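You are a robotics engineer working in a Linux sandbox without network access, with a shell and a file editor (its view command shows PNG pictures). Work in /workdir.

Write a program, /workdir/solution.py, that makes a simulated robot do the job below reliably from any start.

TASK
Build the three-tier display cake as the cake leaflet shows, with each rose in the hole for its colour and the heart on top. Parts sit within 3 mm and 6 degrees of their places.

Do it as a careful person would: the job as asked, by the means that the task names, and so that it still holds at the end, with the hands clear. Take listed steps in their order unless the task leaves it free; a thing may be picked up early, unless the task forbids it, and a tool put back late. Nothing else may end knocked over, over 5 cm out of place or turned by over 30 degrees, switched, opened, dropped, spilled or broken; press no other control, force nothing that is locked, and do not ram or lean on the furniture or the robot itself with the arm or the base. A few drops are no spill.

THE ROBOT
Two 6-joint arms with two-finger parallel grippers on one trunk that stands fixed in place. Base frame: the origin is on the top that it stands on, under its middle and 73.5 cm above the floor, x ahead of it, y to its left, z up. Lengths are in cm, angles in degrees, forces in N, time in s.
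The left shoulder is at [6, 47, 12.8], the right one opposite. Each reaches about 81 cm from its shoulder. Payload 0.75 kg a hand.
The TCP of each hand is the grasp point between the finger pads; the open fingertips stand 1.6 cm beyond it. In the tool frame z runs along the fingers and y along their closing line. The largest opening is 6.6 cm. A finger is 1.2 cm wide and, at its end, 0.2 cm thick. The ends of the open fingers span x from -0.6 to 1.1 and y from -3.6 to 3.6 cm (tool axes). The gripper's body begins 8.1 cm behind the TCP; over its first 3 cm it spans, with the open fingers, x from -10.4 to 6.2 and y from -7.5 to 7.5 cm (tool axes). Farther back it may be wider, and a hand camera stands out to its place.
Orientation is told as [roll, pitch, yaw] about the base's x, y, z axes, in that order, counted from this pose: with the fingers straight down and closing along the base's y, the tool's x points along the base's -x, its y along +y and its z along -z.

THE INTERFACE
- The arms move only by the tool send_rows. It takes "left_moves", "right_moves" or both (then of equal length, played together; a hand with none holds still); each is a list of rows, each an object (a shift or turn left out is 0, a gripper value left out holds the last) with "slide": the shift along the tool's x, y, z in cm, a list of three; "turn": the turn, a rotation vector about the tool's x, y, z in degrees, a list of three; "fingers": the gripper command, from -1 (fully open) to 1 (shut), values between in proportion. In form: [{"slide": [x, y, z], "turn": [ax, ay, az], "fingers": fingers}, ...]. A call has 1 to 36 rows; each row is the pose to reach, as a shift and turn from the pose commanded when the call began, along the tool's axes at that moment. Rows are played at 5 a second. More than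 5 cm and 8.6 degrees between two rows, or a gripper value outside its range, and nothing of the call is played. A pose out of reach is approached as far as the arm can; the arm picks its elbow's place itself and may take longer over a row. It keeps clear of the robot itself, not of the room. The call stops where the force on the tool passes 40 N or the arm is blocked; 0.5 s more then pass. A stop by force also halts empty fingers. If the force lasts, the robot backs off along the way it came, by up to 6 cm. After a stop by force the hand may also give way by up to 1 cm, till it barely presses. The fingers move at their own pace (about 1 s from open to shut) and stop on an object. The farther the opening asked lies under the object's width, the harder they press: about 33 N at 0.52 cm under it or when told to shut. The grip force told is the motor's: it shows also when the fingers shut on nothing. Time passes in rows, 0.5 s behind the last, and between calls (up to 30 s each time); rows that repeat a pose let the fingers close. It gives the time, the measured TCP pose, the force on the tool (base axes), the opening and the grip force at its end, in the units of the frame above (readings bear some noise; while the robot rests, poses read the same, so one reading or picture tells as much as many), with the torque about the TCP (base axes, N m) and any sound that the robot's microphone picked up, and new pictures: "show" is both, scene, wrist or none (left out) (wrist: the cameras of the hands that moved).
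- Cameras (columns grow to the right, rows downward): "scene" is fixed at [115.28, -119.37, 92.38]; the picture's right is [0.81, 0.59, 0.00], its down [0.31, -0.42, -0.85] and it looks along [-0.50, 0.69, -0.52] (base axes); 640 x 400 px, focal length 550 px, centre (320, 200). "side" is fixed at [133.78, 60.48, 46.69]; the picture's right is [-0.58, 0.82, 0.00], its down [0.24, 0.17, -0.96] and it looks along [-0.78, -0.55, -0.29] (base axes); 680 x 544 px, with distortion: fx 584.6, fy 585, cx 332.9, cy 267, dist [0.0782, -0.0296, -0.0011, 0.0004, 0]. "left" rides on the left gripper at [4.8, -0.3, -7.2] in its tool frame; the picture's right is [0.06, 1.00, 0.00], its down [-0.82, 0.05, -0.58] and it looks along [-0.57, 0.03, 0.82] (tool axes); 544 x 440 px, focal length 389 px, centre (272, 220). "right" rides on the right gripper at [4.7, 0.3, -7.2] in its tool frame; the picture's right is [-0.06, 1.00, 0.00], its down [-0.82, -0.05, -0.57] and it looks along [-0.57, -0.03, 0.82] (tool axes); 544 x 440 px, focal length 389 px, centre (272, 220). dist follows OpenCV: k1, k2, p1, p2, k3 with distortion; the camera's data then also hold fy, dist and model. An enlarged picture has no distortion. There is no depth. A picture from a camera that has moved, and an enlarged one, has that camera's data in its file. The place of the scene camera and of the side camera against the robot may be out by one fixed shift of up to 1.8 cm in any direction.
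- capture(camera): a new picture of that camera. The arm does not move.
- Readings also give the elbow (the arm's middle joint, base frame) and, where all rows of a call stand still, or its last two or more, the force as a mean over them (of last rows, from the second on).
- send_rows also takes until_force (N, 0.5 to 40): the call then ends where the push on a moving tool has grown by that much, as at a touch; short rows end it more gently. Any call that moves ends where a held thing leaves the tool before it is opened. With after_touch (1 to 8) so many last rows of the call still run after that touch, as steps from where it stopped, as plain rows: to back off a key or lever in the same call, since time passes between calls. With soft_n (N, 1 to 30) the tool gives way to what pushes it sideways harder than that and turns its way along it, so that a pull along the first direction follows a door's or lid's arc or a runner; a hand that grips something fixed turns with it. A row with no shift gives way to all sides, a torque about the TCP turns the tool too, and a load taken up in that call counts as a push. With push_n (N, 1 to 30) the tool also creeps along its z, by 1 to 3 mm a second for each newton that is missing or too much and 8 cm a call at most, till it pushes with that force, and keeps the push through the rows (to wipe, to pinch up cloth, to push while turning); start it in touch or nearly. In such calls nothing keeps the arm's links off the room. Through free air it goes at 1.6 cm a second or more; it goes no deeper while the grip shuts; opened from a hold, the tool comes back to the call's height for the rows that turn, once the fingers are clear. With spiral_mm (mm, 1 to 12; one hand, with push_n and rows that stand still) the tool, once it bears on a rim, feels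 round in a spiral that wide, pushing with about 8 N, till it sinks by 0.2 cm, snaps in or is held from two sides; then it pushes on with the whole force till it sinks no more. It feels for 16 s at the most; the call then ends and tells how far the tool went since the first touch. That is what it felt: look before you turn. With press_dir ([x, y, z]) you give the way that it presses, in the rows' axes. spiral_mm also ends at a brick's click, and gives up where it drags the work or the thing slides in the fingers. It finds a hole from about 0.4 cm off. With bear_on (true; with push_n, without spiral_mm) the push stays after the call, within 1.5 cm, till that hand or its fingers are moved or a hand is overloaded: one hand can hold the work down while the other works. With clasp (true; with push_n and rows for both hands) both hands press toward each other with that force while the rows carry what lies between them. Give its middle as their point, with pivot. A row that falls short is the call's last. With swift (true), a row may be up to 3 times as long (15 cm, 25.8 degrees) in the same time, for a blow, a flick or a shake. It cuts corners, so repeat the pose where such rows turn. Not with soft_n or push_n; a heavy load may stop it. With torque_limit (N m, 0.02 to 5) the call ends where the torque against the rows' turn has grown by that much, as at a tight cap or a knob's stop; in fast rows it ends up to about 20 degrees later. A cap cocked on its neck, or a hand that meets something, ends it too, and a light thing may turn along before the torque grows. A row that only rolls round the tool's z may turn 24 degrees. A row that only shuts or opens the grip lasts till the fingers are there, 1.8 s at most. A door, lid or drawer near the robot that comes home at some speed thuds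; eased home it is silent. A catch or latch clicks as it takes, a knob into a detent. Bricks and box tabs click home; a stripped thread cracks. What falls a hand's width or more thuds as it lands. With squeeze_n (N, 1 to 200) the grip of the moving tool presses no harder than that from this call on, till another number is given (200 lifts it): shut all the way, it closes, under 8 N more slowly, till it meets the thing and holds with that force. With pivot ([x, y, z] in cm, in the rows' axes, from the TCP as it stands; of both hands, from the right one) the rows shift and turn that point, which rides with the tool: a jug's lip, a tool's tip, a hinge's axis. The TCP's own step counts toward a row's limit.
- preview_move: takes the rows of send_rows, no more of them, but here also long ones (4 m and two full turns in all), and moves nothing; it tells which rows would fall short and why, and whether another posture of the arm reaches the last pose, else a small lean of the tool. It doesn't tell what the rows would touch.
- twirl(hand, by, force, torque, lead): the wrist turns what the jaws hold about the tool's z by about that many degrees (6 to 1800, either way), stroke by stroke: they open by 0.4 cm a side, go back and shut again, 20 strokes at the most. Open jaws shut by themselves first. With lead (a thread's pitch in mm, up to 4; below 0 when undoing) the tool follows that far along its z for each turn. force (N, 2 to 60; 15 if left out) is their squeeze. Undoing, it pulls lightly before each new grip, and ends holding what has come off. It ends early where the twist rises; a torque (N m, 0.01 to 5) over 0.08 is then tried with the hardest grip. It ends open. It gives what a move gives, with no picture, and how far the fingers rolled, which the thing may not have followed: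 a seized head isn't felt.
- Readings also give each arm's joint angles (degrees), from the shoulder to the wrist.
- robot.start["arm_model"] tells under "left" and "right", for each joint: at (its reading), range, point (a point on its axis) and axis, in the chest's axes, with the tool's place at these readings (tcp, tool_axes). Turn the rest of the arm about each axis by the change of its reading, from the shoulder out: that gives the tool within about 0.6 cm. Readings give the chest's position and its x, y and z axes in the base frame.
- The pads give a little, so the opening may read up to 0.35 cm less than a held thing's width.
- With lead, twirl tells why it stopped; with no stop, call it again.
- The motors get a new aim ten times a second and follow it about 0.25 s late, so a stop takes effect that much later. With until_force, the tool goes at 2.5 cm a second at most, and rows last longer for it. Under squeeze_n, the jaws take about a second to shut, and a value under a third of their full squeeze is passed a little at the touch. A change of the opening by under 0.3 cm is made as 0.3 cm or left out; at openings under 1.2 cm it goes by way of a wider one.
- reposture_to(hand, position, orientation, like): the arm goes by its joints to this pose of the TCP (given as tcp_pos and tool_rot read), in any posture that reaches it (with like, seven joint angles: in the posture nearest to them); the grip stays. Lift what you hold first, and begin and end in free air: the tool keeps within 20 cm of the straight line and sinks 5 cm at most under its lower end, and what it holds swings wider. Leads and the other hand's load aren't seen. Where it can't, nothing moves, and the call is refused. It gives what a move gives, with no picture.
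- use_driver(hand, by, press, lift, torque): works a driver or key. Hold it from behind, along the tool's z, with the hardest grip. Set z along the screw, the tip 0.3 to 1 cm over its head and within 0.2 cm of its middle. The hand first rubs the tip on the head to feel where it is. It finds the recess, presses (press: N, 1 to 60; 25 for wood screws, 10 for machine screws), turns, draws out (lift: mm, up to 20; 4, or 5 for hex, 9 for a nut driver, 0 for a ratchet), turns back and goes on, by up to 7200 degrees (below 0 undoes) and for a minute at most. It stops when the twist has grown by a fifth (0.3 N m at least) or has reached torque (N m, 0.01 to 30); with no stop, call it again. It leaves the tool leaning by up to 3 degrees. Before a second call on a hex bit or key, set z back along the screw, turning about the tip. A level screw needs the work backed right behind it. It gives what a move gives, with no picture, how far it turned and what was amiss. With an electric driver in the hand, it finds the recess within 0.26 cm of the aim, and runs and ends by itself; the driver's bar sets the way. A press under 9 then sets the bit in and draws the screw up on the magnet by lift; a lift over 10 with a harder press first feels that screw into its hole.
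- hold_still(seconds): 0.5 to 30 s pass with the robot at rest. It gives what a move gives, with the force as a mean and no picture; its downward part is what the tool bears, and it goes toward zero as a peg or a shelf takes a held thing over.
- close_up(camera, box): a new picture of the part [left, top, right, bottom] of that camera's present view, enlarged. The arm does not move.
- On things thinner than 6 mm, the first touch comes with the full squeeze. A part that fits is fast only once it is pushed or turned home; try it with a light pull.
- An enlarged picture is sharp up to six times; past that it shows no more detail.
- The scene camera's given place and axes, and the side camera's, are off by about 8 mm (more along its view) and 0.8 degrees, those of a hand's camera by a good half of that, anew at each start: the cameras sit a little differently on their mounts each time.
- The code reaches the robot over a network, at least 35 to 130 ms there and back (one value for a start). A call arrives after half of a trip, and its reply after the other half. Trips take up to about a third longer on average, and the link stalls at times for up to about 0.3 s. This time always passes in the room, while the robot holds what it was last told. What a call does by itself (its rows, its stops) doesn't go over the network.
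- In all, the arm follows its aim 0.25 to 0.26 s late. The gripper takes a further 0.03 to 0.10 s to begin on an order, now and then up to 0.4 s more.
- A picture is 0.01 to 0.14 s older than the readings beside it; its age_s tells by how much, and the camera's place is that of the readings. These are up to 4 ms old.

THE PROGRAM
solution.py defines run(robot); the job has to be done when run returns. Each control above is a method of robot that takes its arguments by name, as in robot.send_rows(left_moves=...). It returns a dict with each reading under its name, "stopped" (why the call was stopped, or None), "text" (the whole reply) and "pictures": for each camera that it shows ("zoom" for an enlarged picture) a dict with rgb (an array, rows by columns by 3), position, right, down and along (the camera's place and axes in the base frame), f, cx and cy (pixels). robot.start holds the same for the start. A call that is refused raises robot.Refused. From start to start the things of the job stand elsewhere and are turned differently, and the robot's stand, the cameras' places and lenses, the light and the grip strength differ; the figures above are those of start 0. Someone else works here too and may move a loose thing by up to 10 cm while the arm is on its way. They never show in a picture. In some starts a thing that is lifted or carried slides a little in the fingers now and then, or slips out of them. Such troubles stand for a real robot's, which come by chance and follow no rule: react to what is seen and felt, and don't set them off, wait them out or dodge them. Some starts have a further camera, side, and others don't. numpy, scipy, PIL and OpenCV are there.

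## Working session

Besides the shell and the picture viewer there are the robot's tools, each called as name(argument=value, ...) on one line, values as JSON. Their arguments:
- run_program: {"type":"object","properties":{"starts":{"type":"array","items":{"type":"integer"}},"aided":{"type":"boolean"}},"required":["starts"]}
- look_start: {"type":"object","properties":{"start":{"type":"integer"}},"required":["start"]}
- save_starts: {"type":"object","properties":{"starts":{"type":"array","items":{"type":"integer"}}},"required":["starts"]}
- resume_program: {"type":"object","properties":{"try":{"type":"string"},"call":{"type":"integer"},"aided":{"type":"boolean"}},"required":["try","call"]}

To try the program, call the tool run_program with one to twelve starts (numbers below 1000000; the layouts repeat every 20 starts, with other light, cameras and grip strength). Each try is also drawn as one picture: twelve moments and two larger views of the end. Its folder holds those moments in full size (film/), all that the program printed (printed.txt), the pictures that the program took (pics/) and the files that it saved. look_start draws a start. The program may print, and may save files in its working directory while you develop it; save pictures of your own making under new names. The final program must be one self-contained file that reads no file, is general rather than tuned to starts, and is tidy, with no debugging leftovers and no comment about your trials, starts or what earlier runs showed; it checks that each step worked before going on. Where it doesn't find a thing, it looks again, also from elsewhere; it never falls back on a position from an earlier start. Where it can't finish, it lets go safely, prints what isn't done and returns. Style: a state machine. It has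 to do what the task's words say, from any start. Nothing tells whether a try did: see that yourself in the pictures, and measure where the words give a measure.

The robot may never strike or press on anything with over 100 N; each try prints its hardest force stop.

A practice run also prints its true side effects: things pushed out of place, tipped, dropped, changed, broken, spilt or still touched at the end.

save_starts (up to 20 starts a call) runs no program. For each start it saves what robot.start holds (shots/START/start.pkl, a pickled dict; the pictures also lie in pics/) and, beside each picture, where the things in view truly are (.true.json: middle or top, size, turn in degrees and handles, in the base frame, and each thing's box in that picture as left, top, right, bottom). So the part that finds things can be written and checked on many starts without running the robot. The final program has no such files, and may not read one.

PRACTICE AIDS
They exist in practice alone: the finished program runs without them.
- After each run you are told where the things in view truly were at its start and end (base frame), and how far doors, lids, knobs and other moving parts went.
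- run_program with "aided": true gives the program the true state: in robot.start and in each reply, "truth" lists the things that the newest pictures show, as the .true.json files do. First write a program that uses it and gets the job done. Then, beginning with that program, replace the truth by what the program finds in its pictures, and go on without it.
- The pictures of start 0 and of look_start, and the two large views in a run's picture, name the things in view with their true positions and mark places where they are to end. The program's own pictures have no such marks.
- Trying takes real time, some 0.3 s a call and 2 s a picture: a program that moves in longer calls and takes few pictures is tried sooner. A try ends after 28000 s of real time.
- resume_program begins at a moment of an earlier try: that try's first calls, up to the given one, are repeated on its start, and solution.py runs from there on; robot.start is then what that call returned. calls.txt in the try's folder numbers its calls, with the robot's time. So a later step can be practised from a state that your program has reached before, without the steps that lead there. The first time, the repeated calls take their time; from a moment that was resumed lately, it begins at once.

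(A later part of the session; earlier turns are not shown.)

View /workdir/v/d18a_0.png

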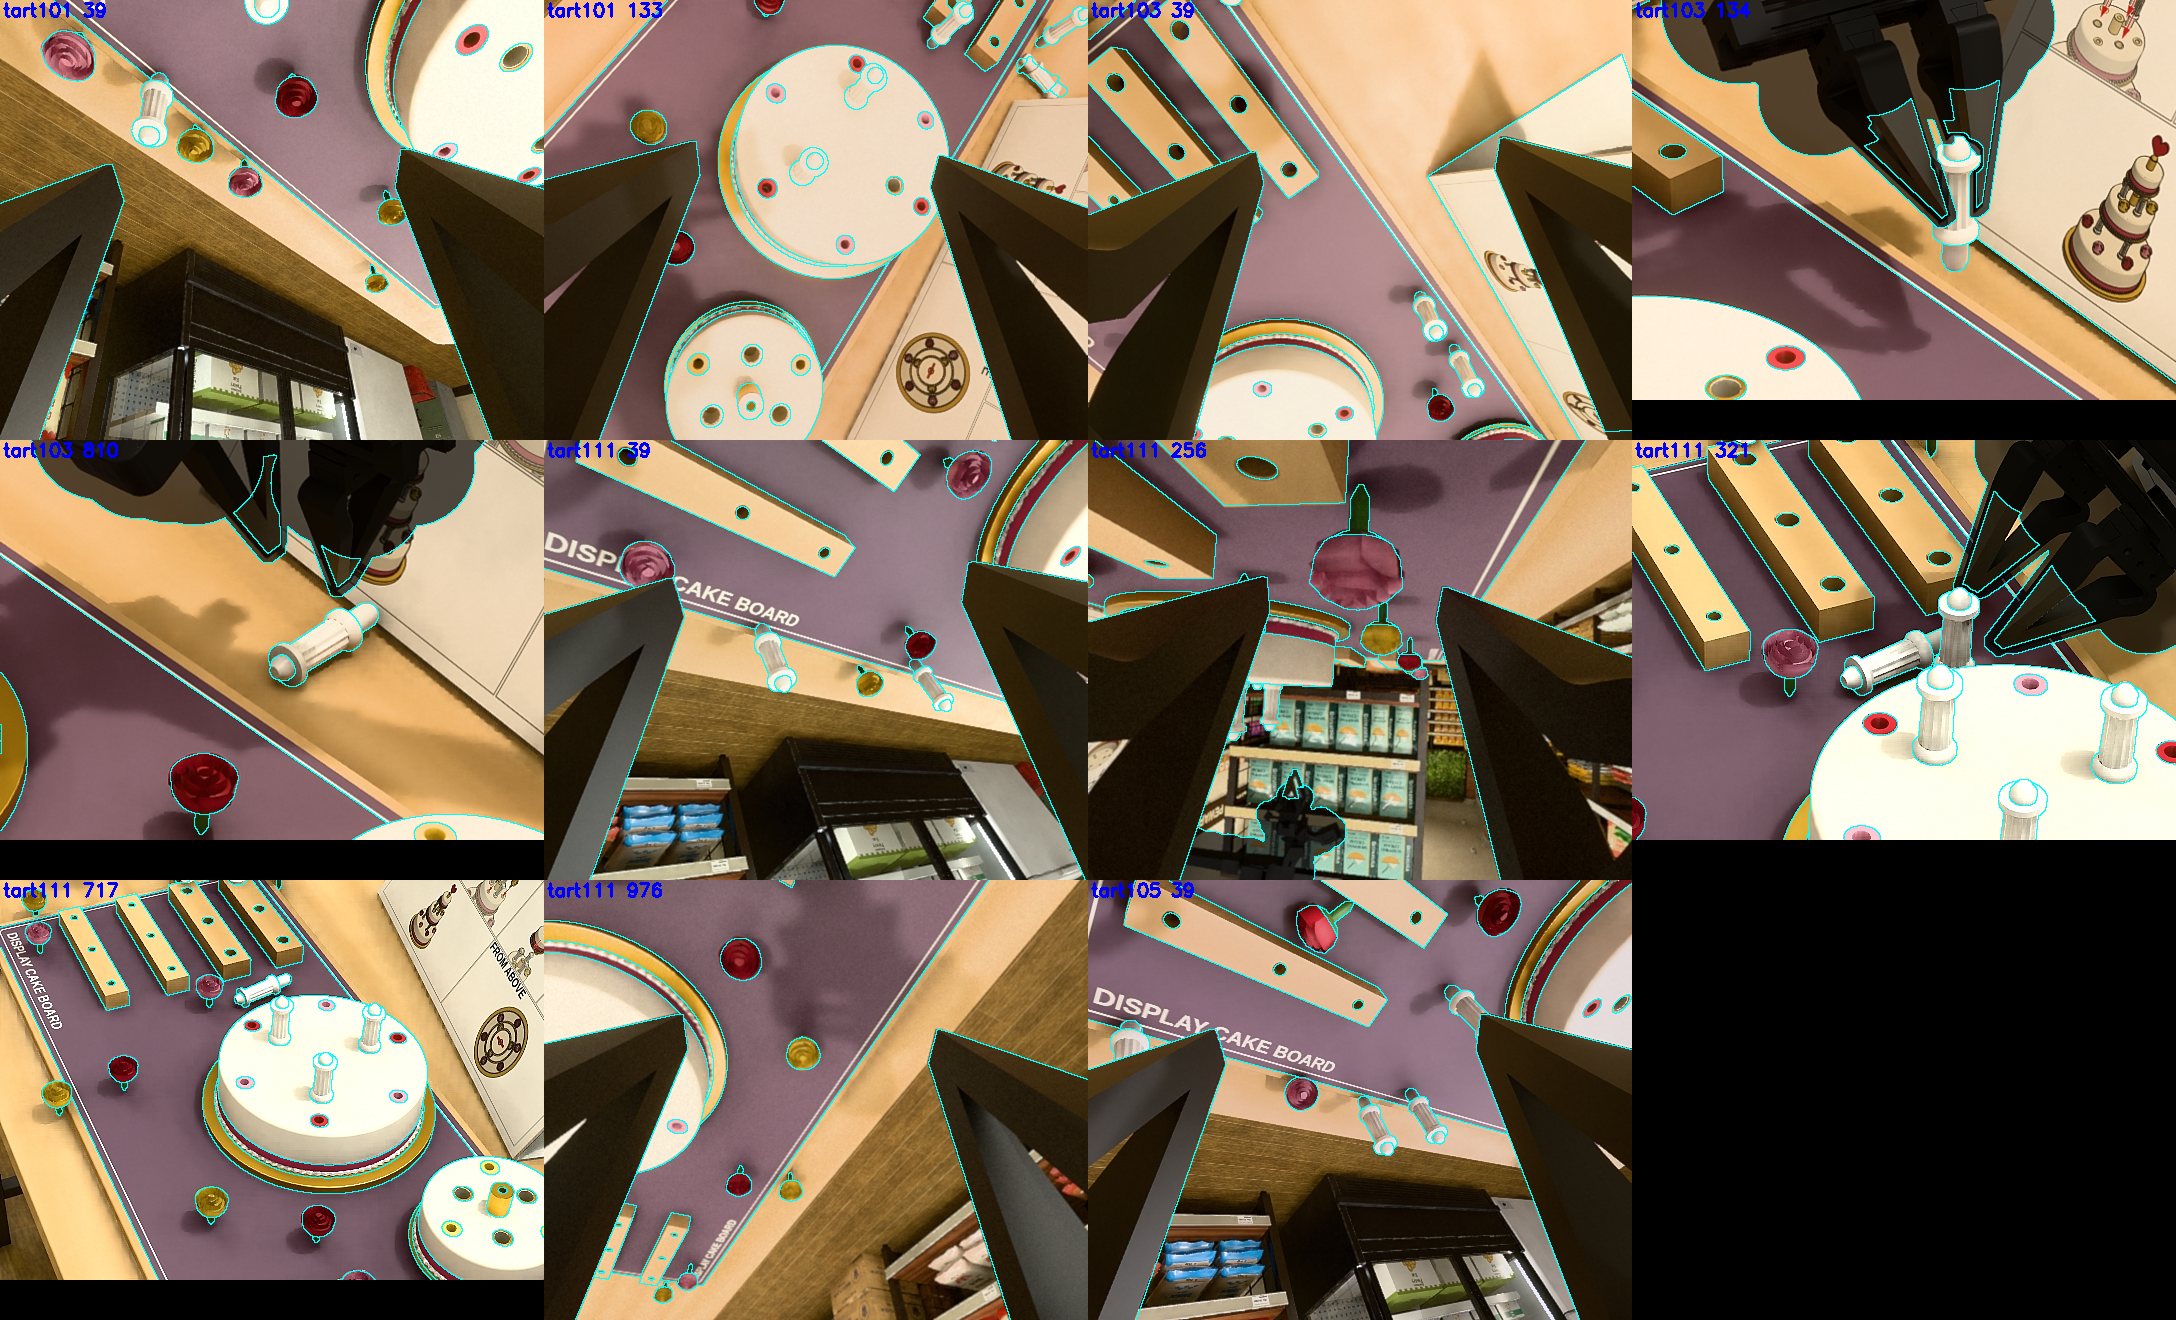

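```bash
cd /workdir && (nohup python3 lab/l2.py d19a 019_start126 019_start127 019_start121 019_start130 show=.01 > /tmp/l2a.log 2>&1 &) ; python3 lab/see.py 019_start124 20 24 26 30 net=1 cols=4 raw=1
```

```text
(no output)
```

View /workdir/v/a.png

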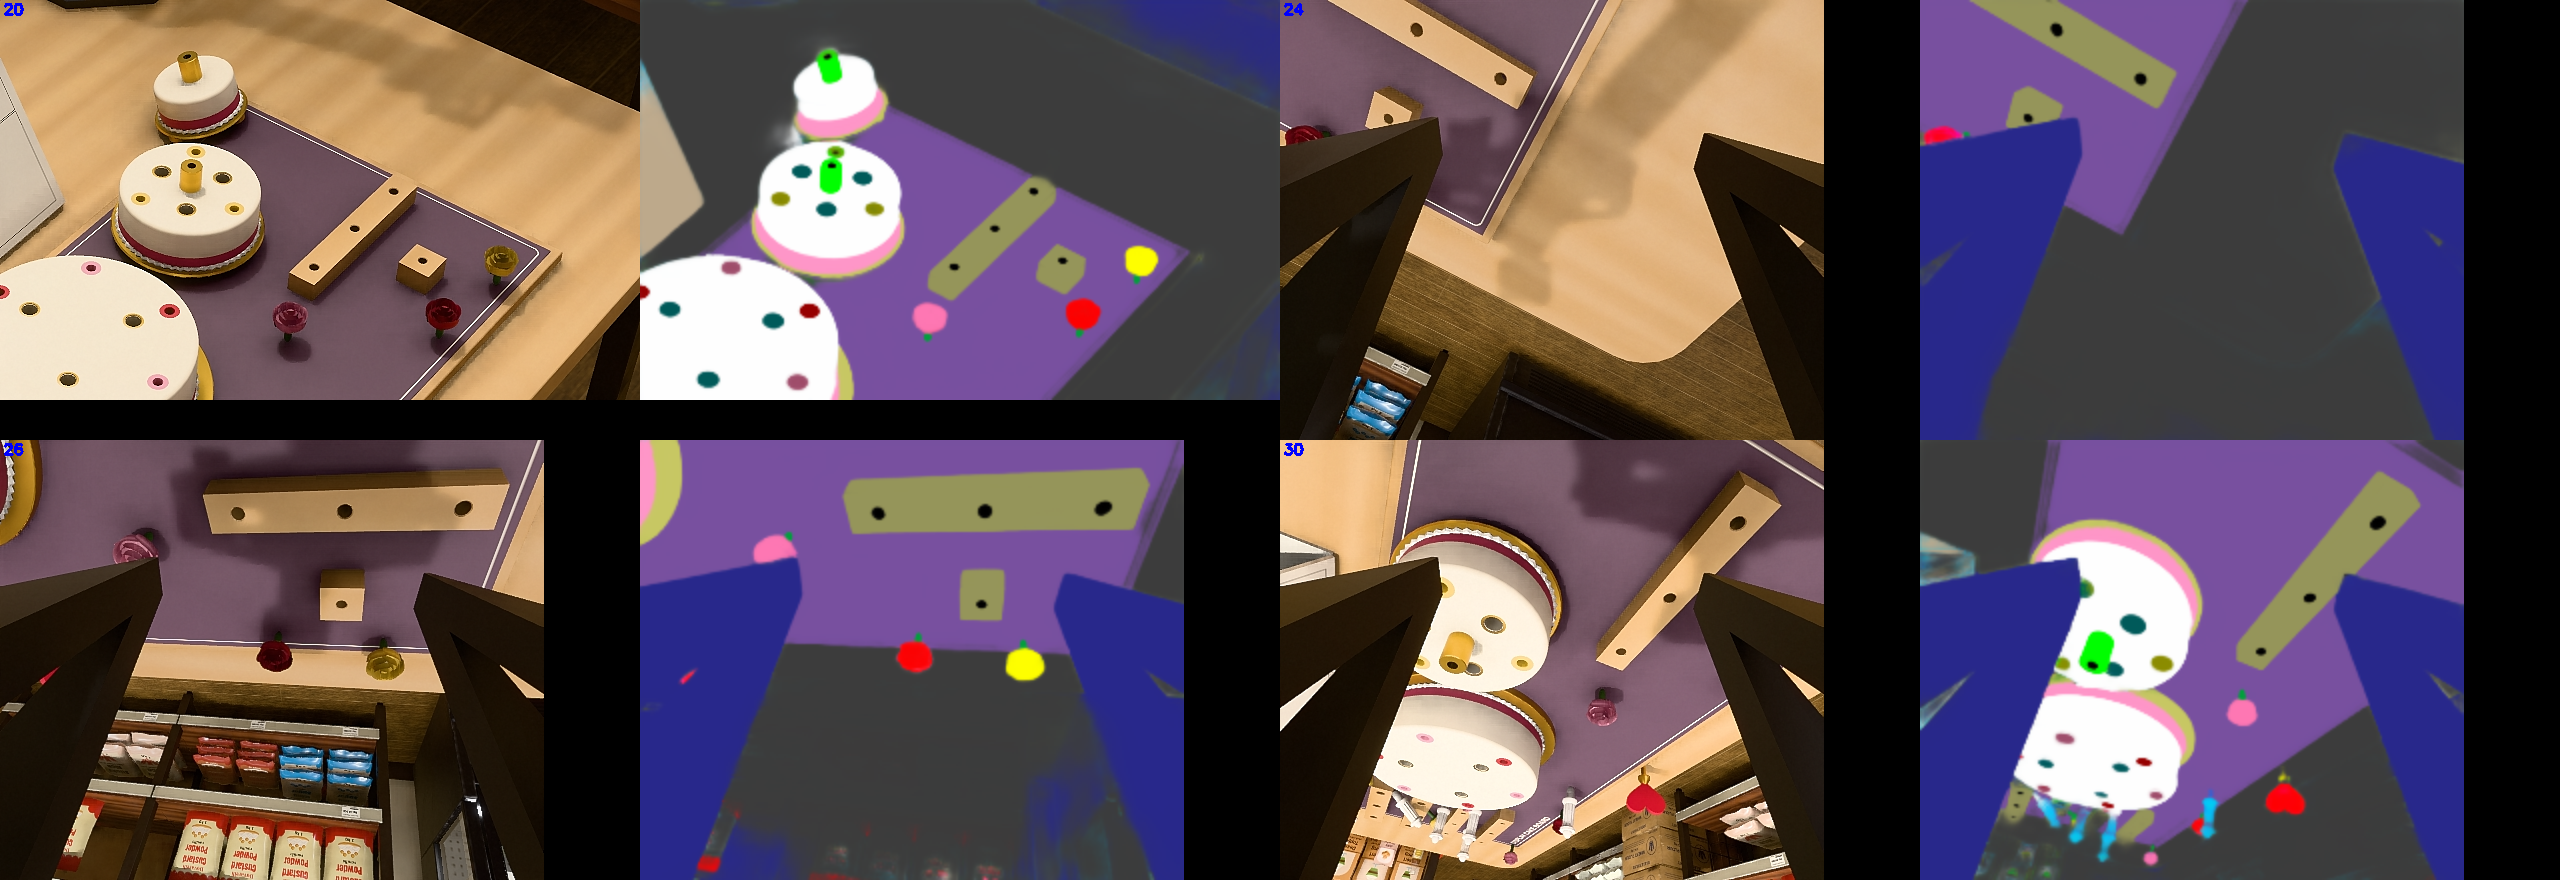

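```bash
cd /workdir && sed -n '/^\[694 /,/^\[735 /p' runs/019_start127/trace.txt | cut -c1-190 | head -40; sed -n '/^\[776 /,/^\[811 /p' runs/019_start139/trace.txt | cut -c1-190
```

```text
[694 t945 cpu164] choose RESUME 694
The left arm takes a heart to the cake.
[694 t945 cpu165] approach heart [62.03 31.28  1.83] axis [ 0.98  0.14 -0.12] tool z [ 0.13  0.03 -0.99] y [-0.14  0.99  0.01] -> [47.05 -1.27 25.06] safety 1.00 w 4.5
   look [697, 698] l fit 0.65 hand 0.00/0.0 | part a 0.71 d[0.06 0.04 0.19] 2
[698 t953 cpu166] take
   look [700, 701] l fit 0.56 hand 0.05/0.1 | part a 0.56 d[-0.   -0.05 -0.06] 1
[705 t963 cpu166] lift
   look [707, 708] l fit 0.64 hand 0.05/0.0 | part a 0.12 d[0.02 0.   0.01] 0 | in hand [-0.02 -0.   -0.   -0.   -0.35  0.  ] w 4.37
[708 t965 cpu167] choose
[708 t965 cpu167] carry
   look [711, 712] l fit 0.00 hand 0.00/0.0 | part a 0.02 d[-0.05  0.01  0.03] 0 | to target [-0.14  0.02  3.76] tilt 0.6 yaw -0.2
[712 t975 cpu169] align
   look [718, 719] l fit 0.00 hand 0.00/0.0 | part a 0.01 d[0. 0. 0.] 0 | to target [ 0.04 -0.1   2.1 ] tilt 0.4 yaw 0.4
[719 t983 cpu170] insert
   look [722, 723] l fit 0.00 hand 0.00/0.0 | part a 0.00 d[0. 0. 0.] 0 | to target [0.11 0.07 1.75] tilt 0.7 yaw 0.9
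The heart doesn't go in.
[724 t990 cpu171] carry
   look [726, 727] l fit 0.00 hand 0.00/0.0 | part a 0.00 d[0. 0. 0.] 0 | to target [-0.01  0.1   3.82] tilt 0.3 yaw 0.0
[727 t992 cpu173] align
   look [738, 739] l fit 0.00 hand 0.00/0.0 | part a 0.00 d[ 0. -0. -0.] 0 | to target [0.01 0.08 2.15] tilt 0.7 yaw 0.2
[739 t1005 cpu174] insert
   look [742, 743] l fit 0.00 hand 0.00/0.0 | part a 0.00 d[ 0. -0.  0.] 0 | to target [0.04 0.12 1.75] tilt 0.7 yaw 0.8
The heart doesn't go in.
[744 t1013 cpu176] carry
   look [746, 747] l fit 0.00 hand 0.00/0.0 | part a 0.00 d[-0.  0.  0.] 0 | to target [-0.09  0.06  3.7 ] tilt 0.2 yaw -0.1
[747 t1014 cpu177] align
   look [754, 755] l fit 0.00 hand 0.00/0.0 | part a 0.00 d[ 0. -0.  0.] 0 | to target [-0.04  0.04  2.21] tilt 1.0 yaw 0.0
[755 t1023 cpu178] insert
   look [758, 759] l fit 0.00 hand 0.00/0.0 | part a 0.00 d[ 0.  0. -0.] 0 | to target [-0.02  0.06  1.75] tilt 1.1 yaw 0.4
The heart doesn't go in.
[760 t1030 cpu180] carry
   look [762, 763] l fit 0.00 hand 0.00/0.0 | part a 0.00 d[0. 0. 0.] 0 | to target [0.   0.03 3.75] tilt 0.2 yaw -0.2
[763 t1032 cpu181] align
   look [766, 767] l fit 0.00 hand 0.00/0.0 | part a 0.02 d[-0. -0. -0.] 0 | to target [0.04 0.01 2.11] tilt 0.3 yaw 0.2
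[767 t1036 cpu182] insert
   look [770, 771] l fit 0.00 hand 0.00/0.0 | part a 0.00 d[-0.  0.  0.] 0 | to target [0.16 0.07 1.73] tilt 0.5 yaw 0.7
The heart doesn't go in.
[772 t1043 cpu183] carry
[772 t1043 cpu184] lower
[773 t1045 cpu184] release
[776 t1101 cpu169] choose RESUME 776
The left arm takes a heart to the cake.
[776 t1101 cpu169] approach heart [51.91 32.46  4.47] axis [ 0.   -0.01  1.  ] tool z [ 0.71 -0.42 -0.56] y [0.52 0.86 0.01] -> [44.29 -1.22 25.02] safety 2.00 w 0.6
   look [779, 780] l fit 0.61 hand 0.09/0.3 | part a 0.30 d[0. 0. 0.] 0
[780 t1110 cpu170] take
   look [782, 783] l fit 0.59 hand 0.05/0.2 | part a 0.19 d[0. 0. 0.] 0
[789 t1124 cpu172] lift
   look [791, 792] l fit 0.71 hand 0.02/0.1 | part a 0.16 d[ 0.02 -0.   -0.04] 0 | in hand [-0.04  0.   -0.13  0.   -0.38  0.  ] w 0.56
[792 t1127 cpu173] choose
[792 t1127 cpu173] carry
   look [795, 796] l fit 0.00 hand 0.00/0.0 | part a 0.00 d[-0.01  0.    0.02] 0 | to target [-0.06  0.08  3.44] tilt 0.1 yaw -0.2
[796 t1135 cpu174] align
   MISSED 798 [-0.25  0.08  0.79 -0.26 -0.18 -0.46] q [-41.18  31.44  40.76 -42.23  71.65  49.44] err [-0.    0.07 -1.56 -0.04  1.15 -0.5 ] extra [-0.02 -0.02 -0.47 -0.07  0.27 -0.03]
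   look [800, 801] l fit 0.00 hand 0.00/0.0 | part a 0.01 d[0. 0. 0.] 0 | to target [0.02 0.   1.95] tilt 0.5 yaw -0.7
[801 t1141 cpu175] insert
   look [803, 804] l fit 0.07 hand 0.00/0.0 | part a 0.01 d[-0.  0.  0.] 0 | to target [ 0.03 -0.05  0.73] tilt 0.6 yaw -1.1
   look [806, 807] l fit 0.08 hand 0.00/0.0 | part a 0.01 d[-0. -0.  0.] 0 | to target [ 0.01 -0.05  0.12] tilt 0.7 yaw -0.6
[807 t1147 cpu178] release
[808 t1151 cpu178] withdraw
The heart is not where it was.
   look [810, 811] l fit 0.01 hand 0.00/0.0
The heart does not sit in its place.
[811 t1153 cpu179] choose
```

```bash
cd /workdir && python3 lab/see.py 019_start127 707 708 718 719 800 801 net=1 cols=4 k=.8; cp v/a.png v/b.png; python3 lab/see.py 019_start139 791 792 800 801 810 811 net=1 cols=4 k=.8
```

```text
(no output)
```

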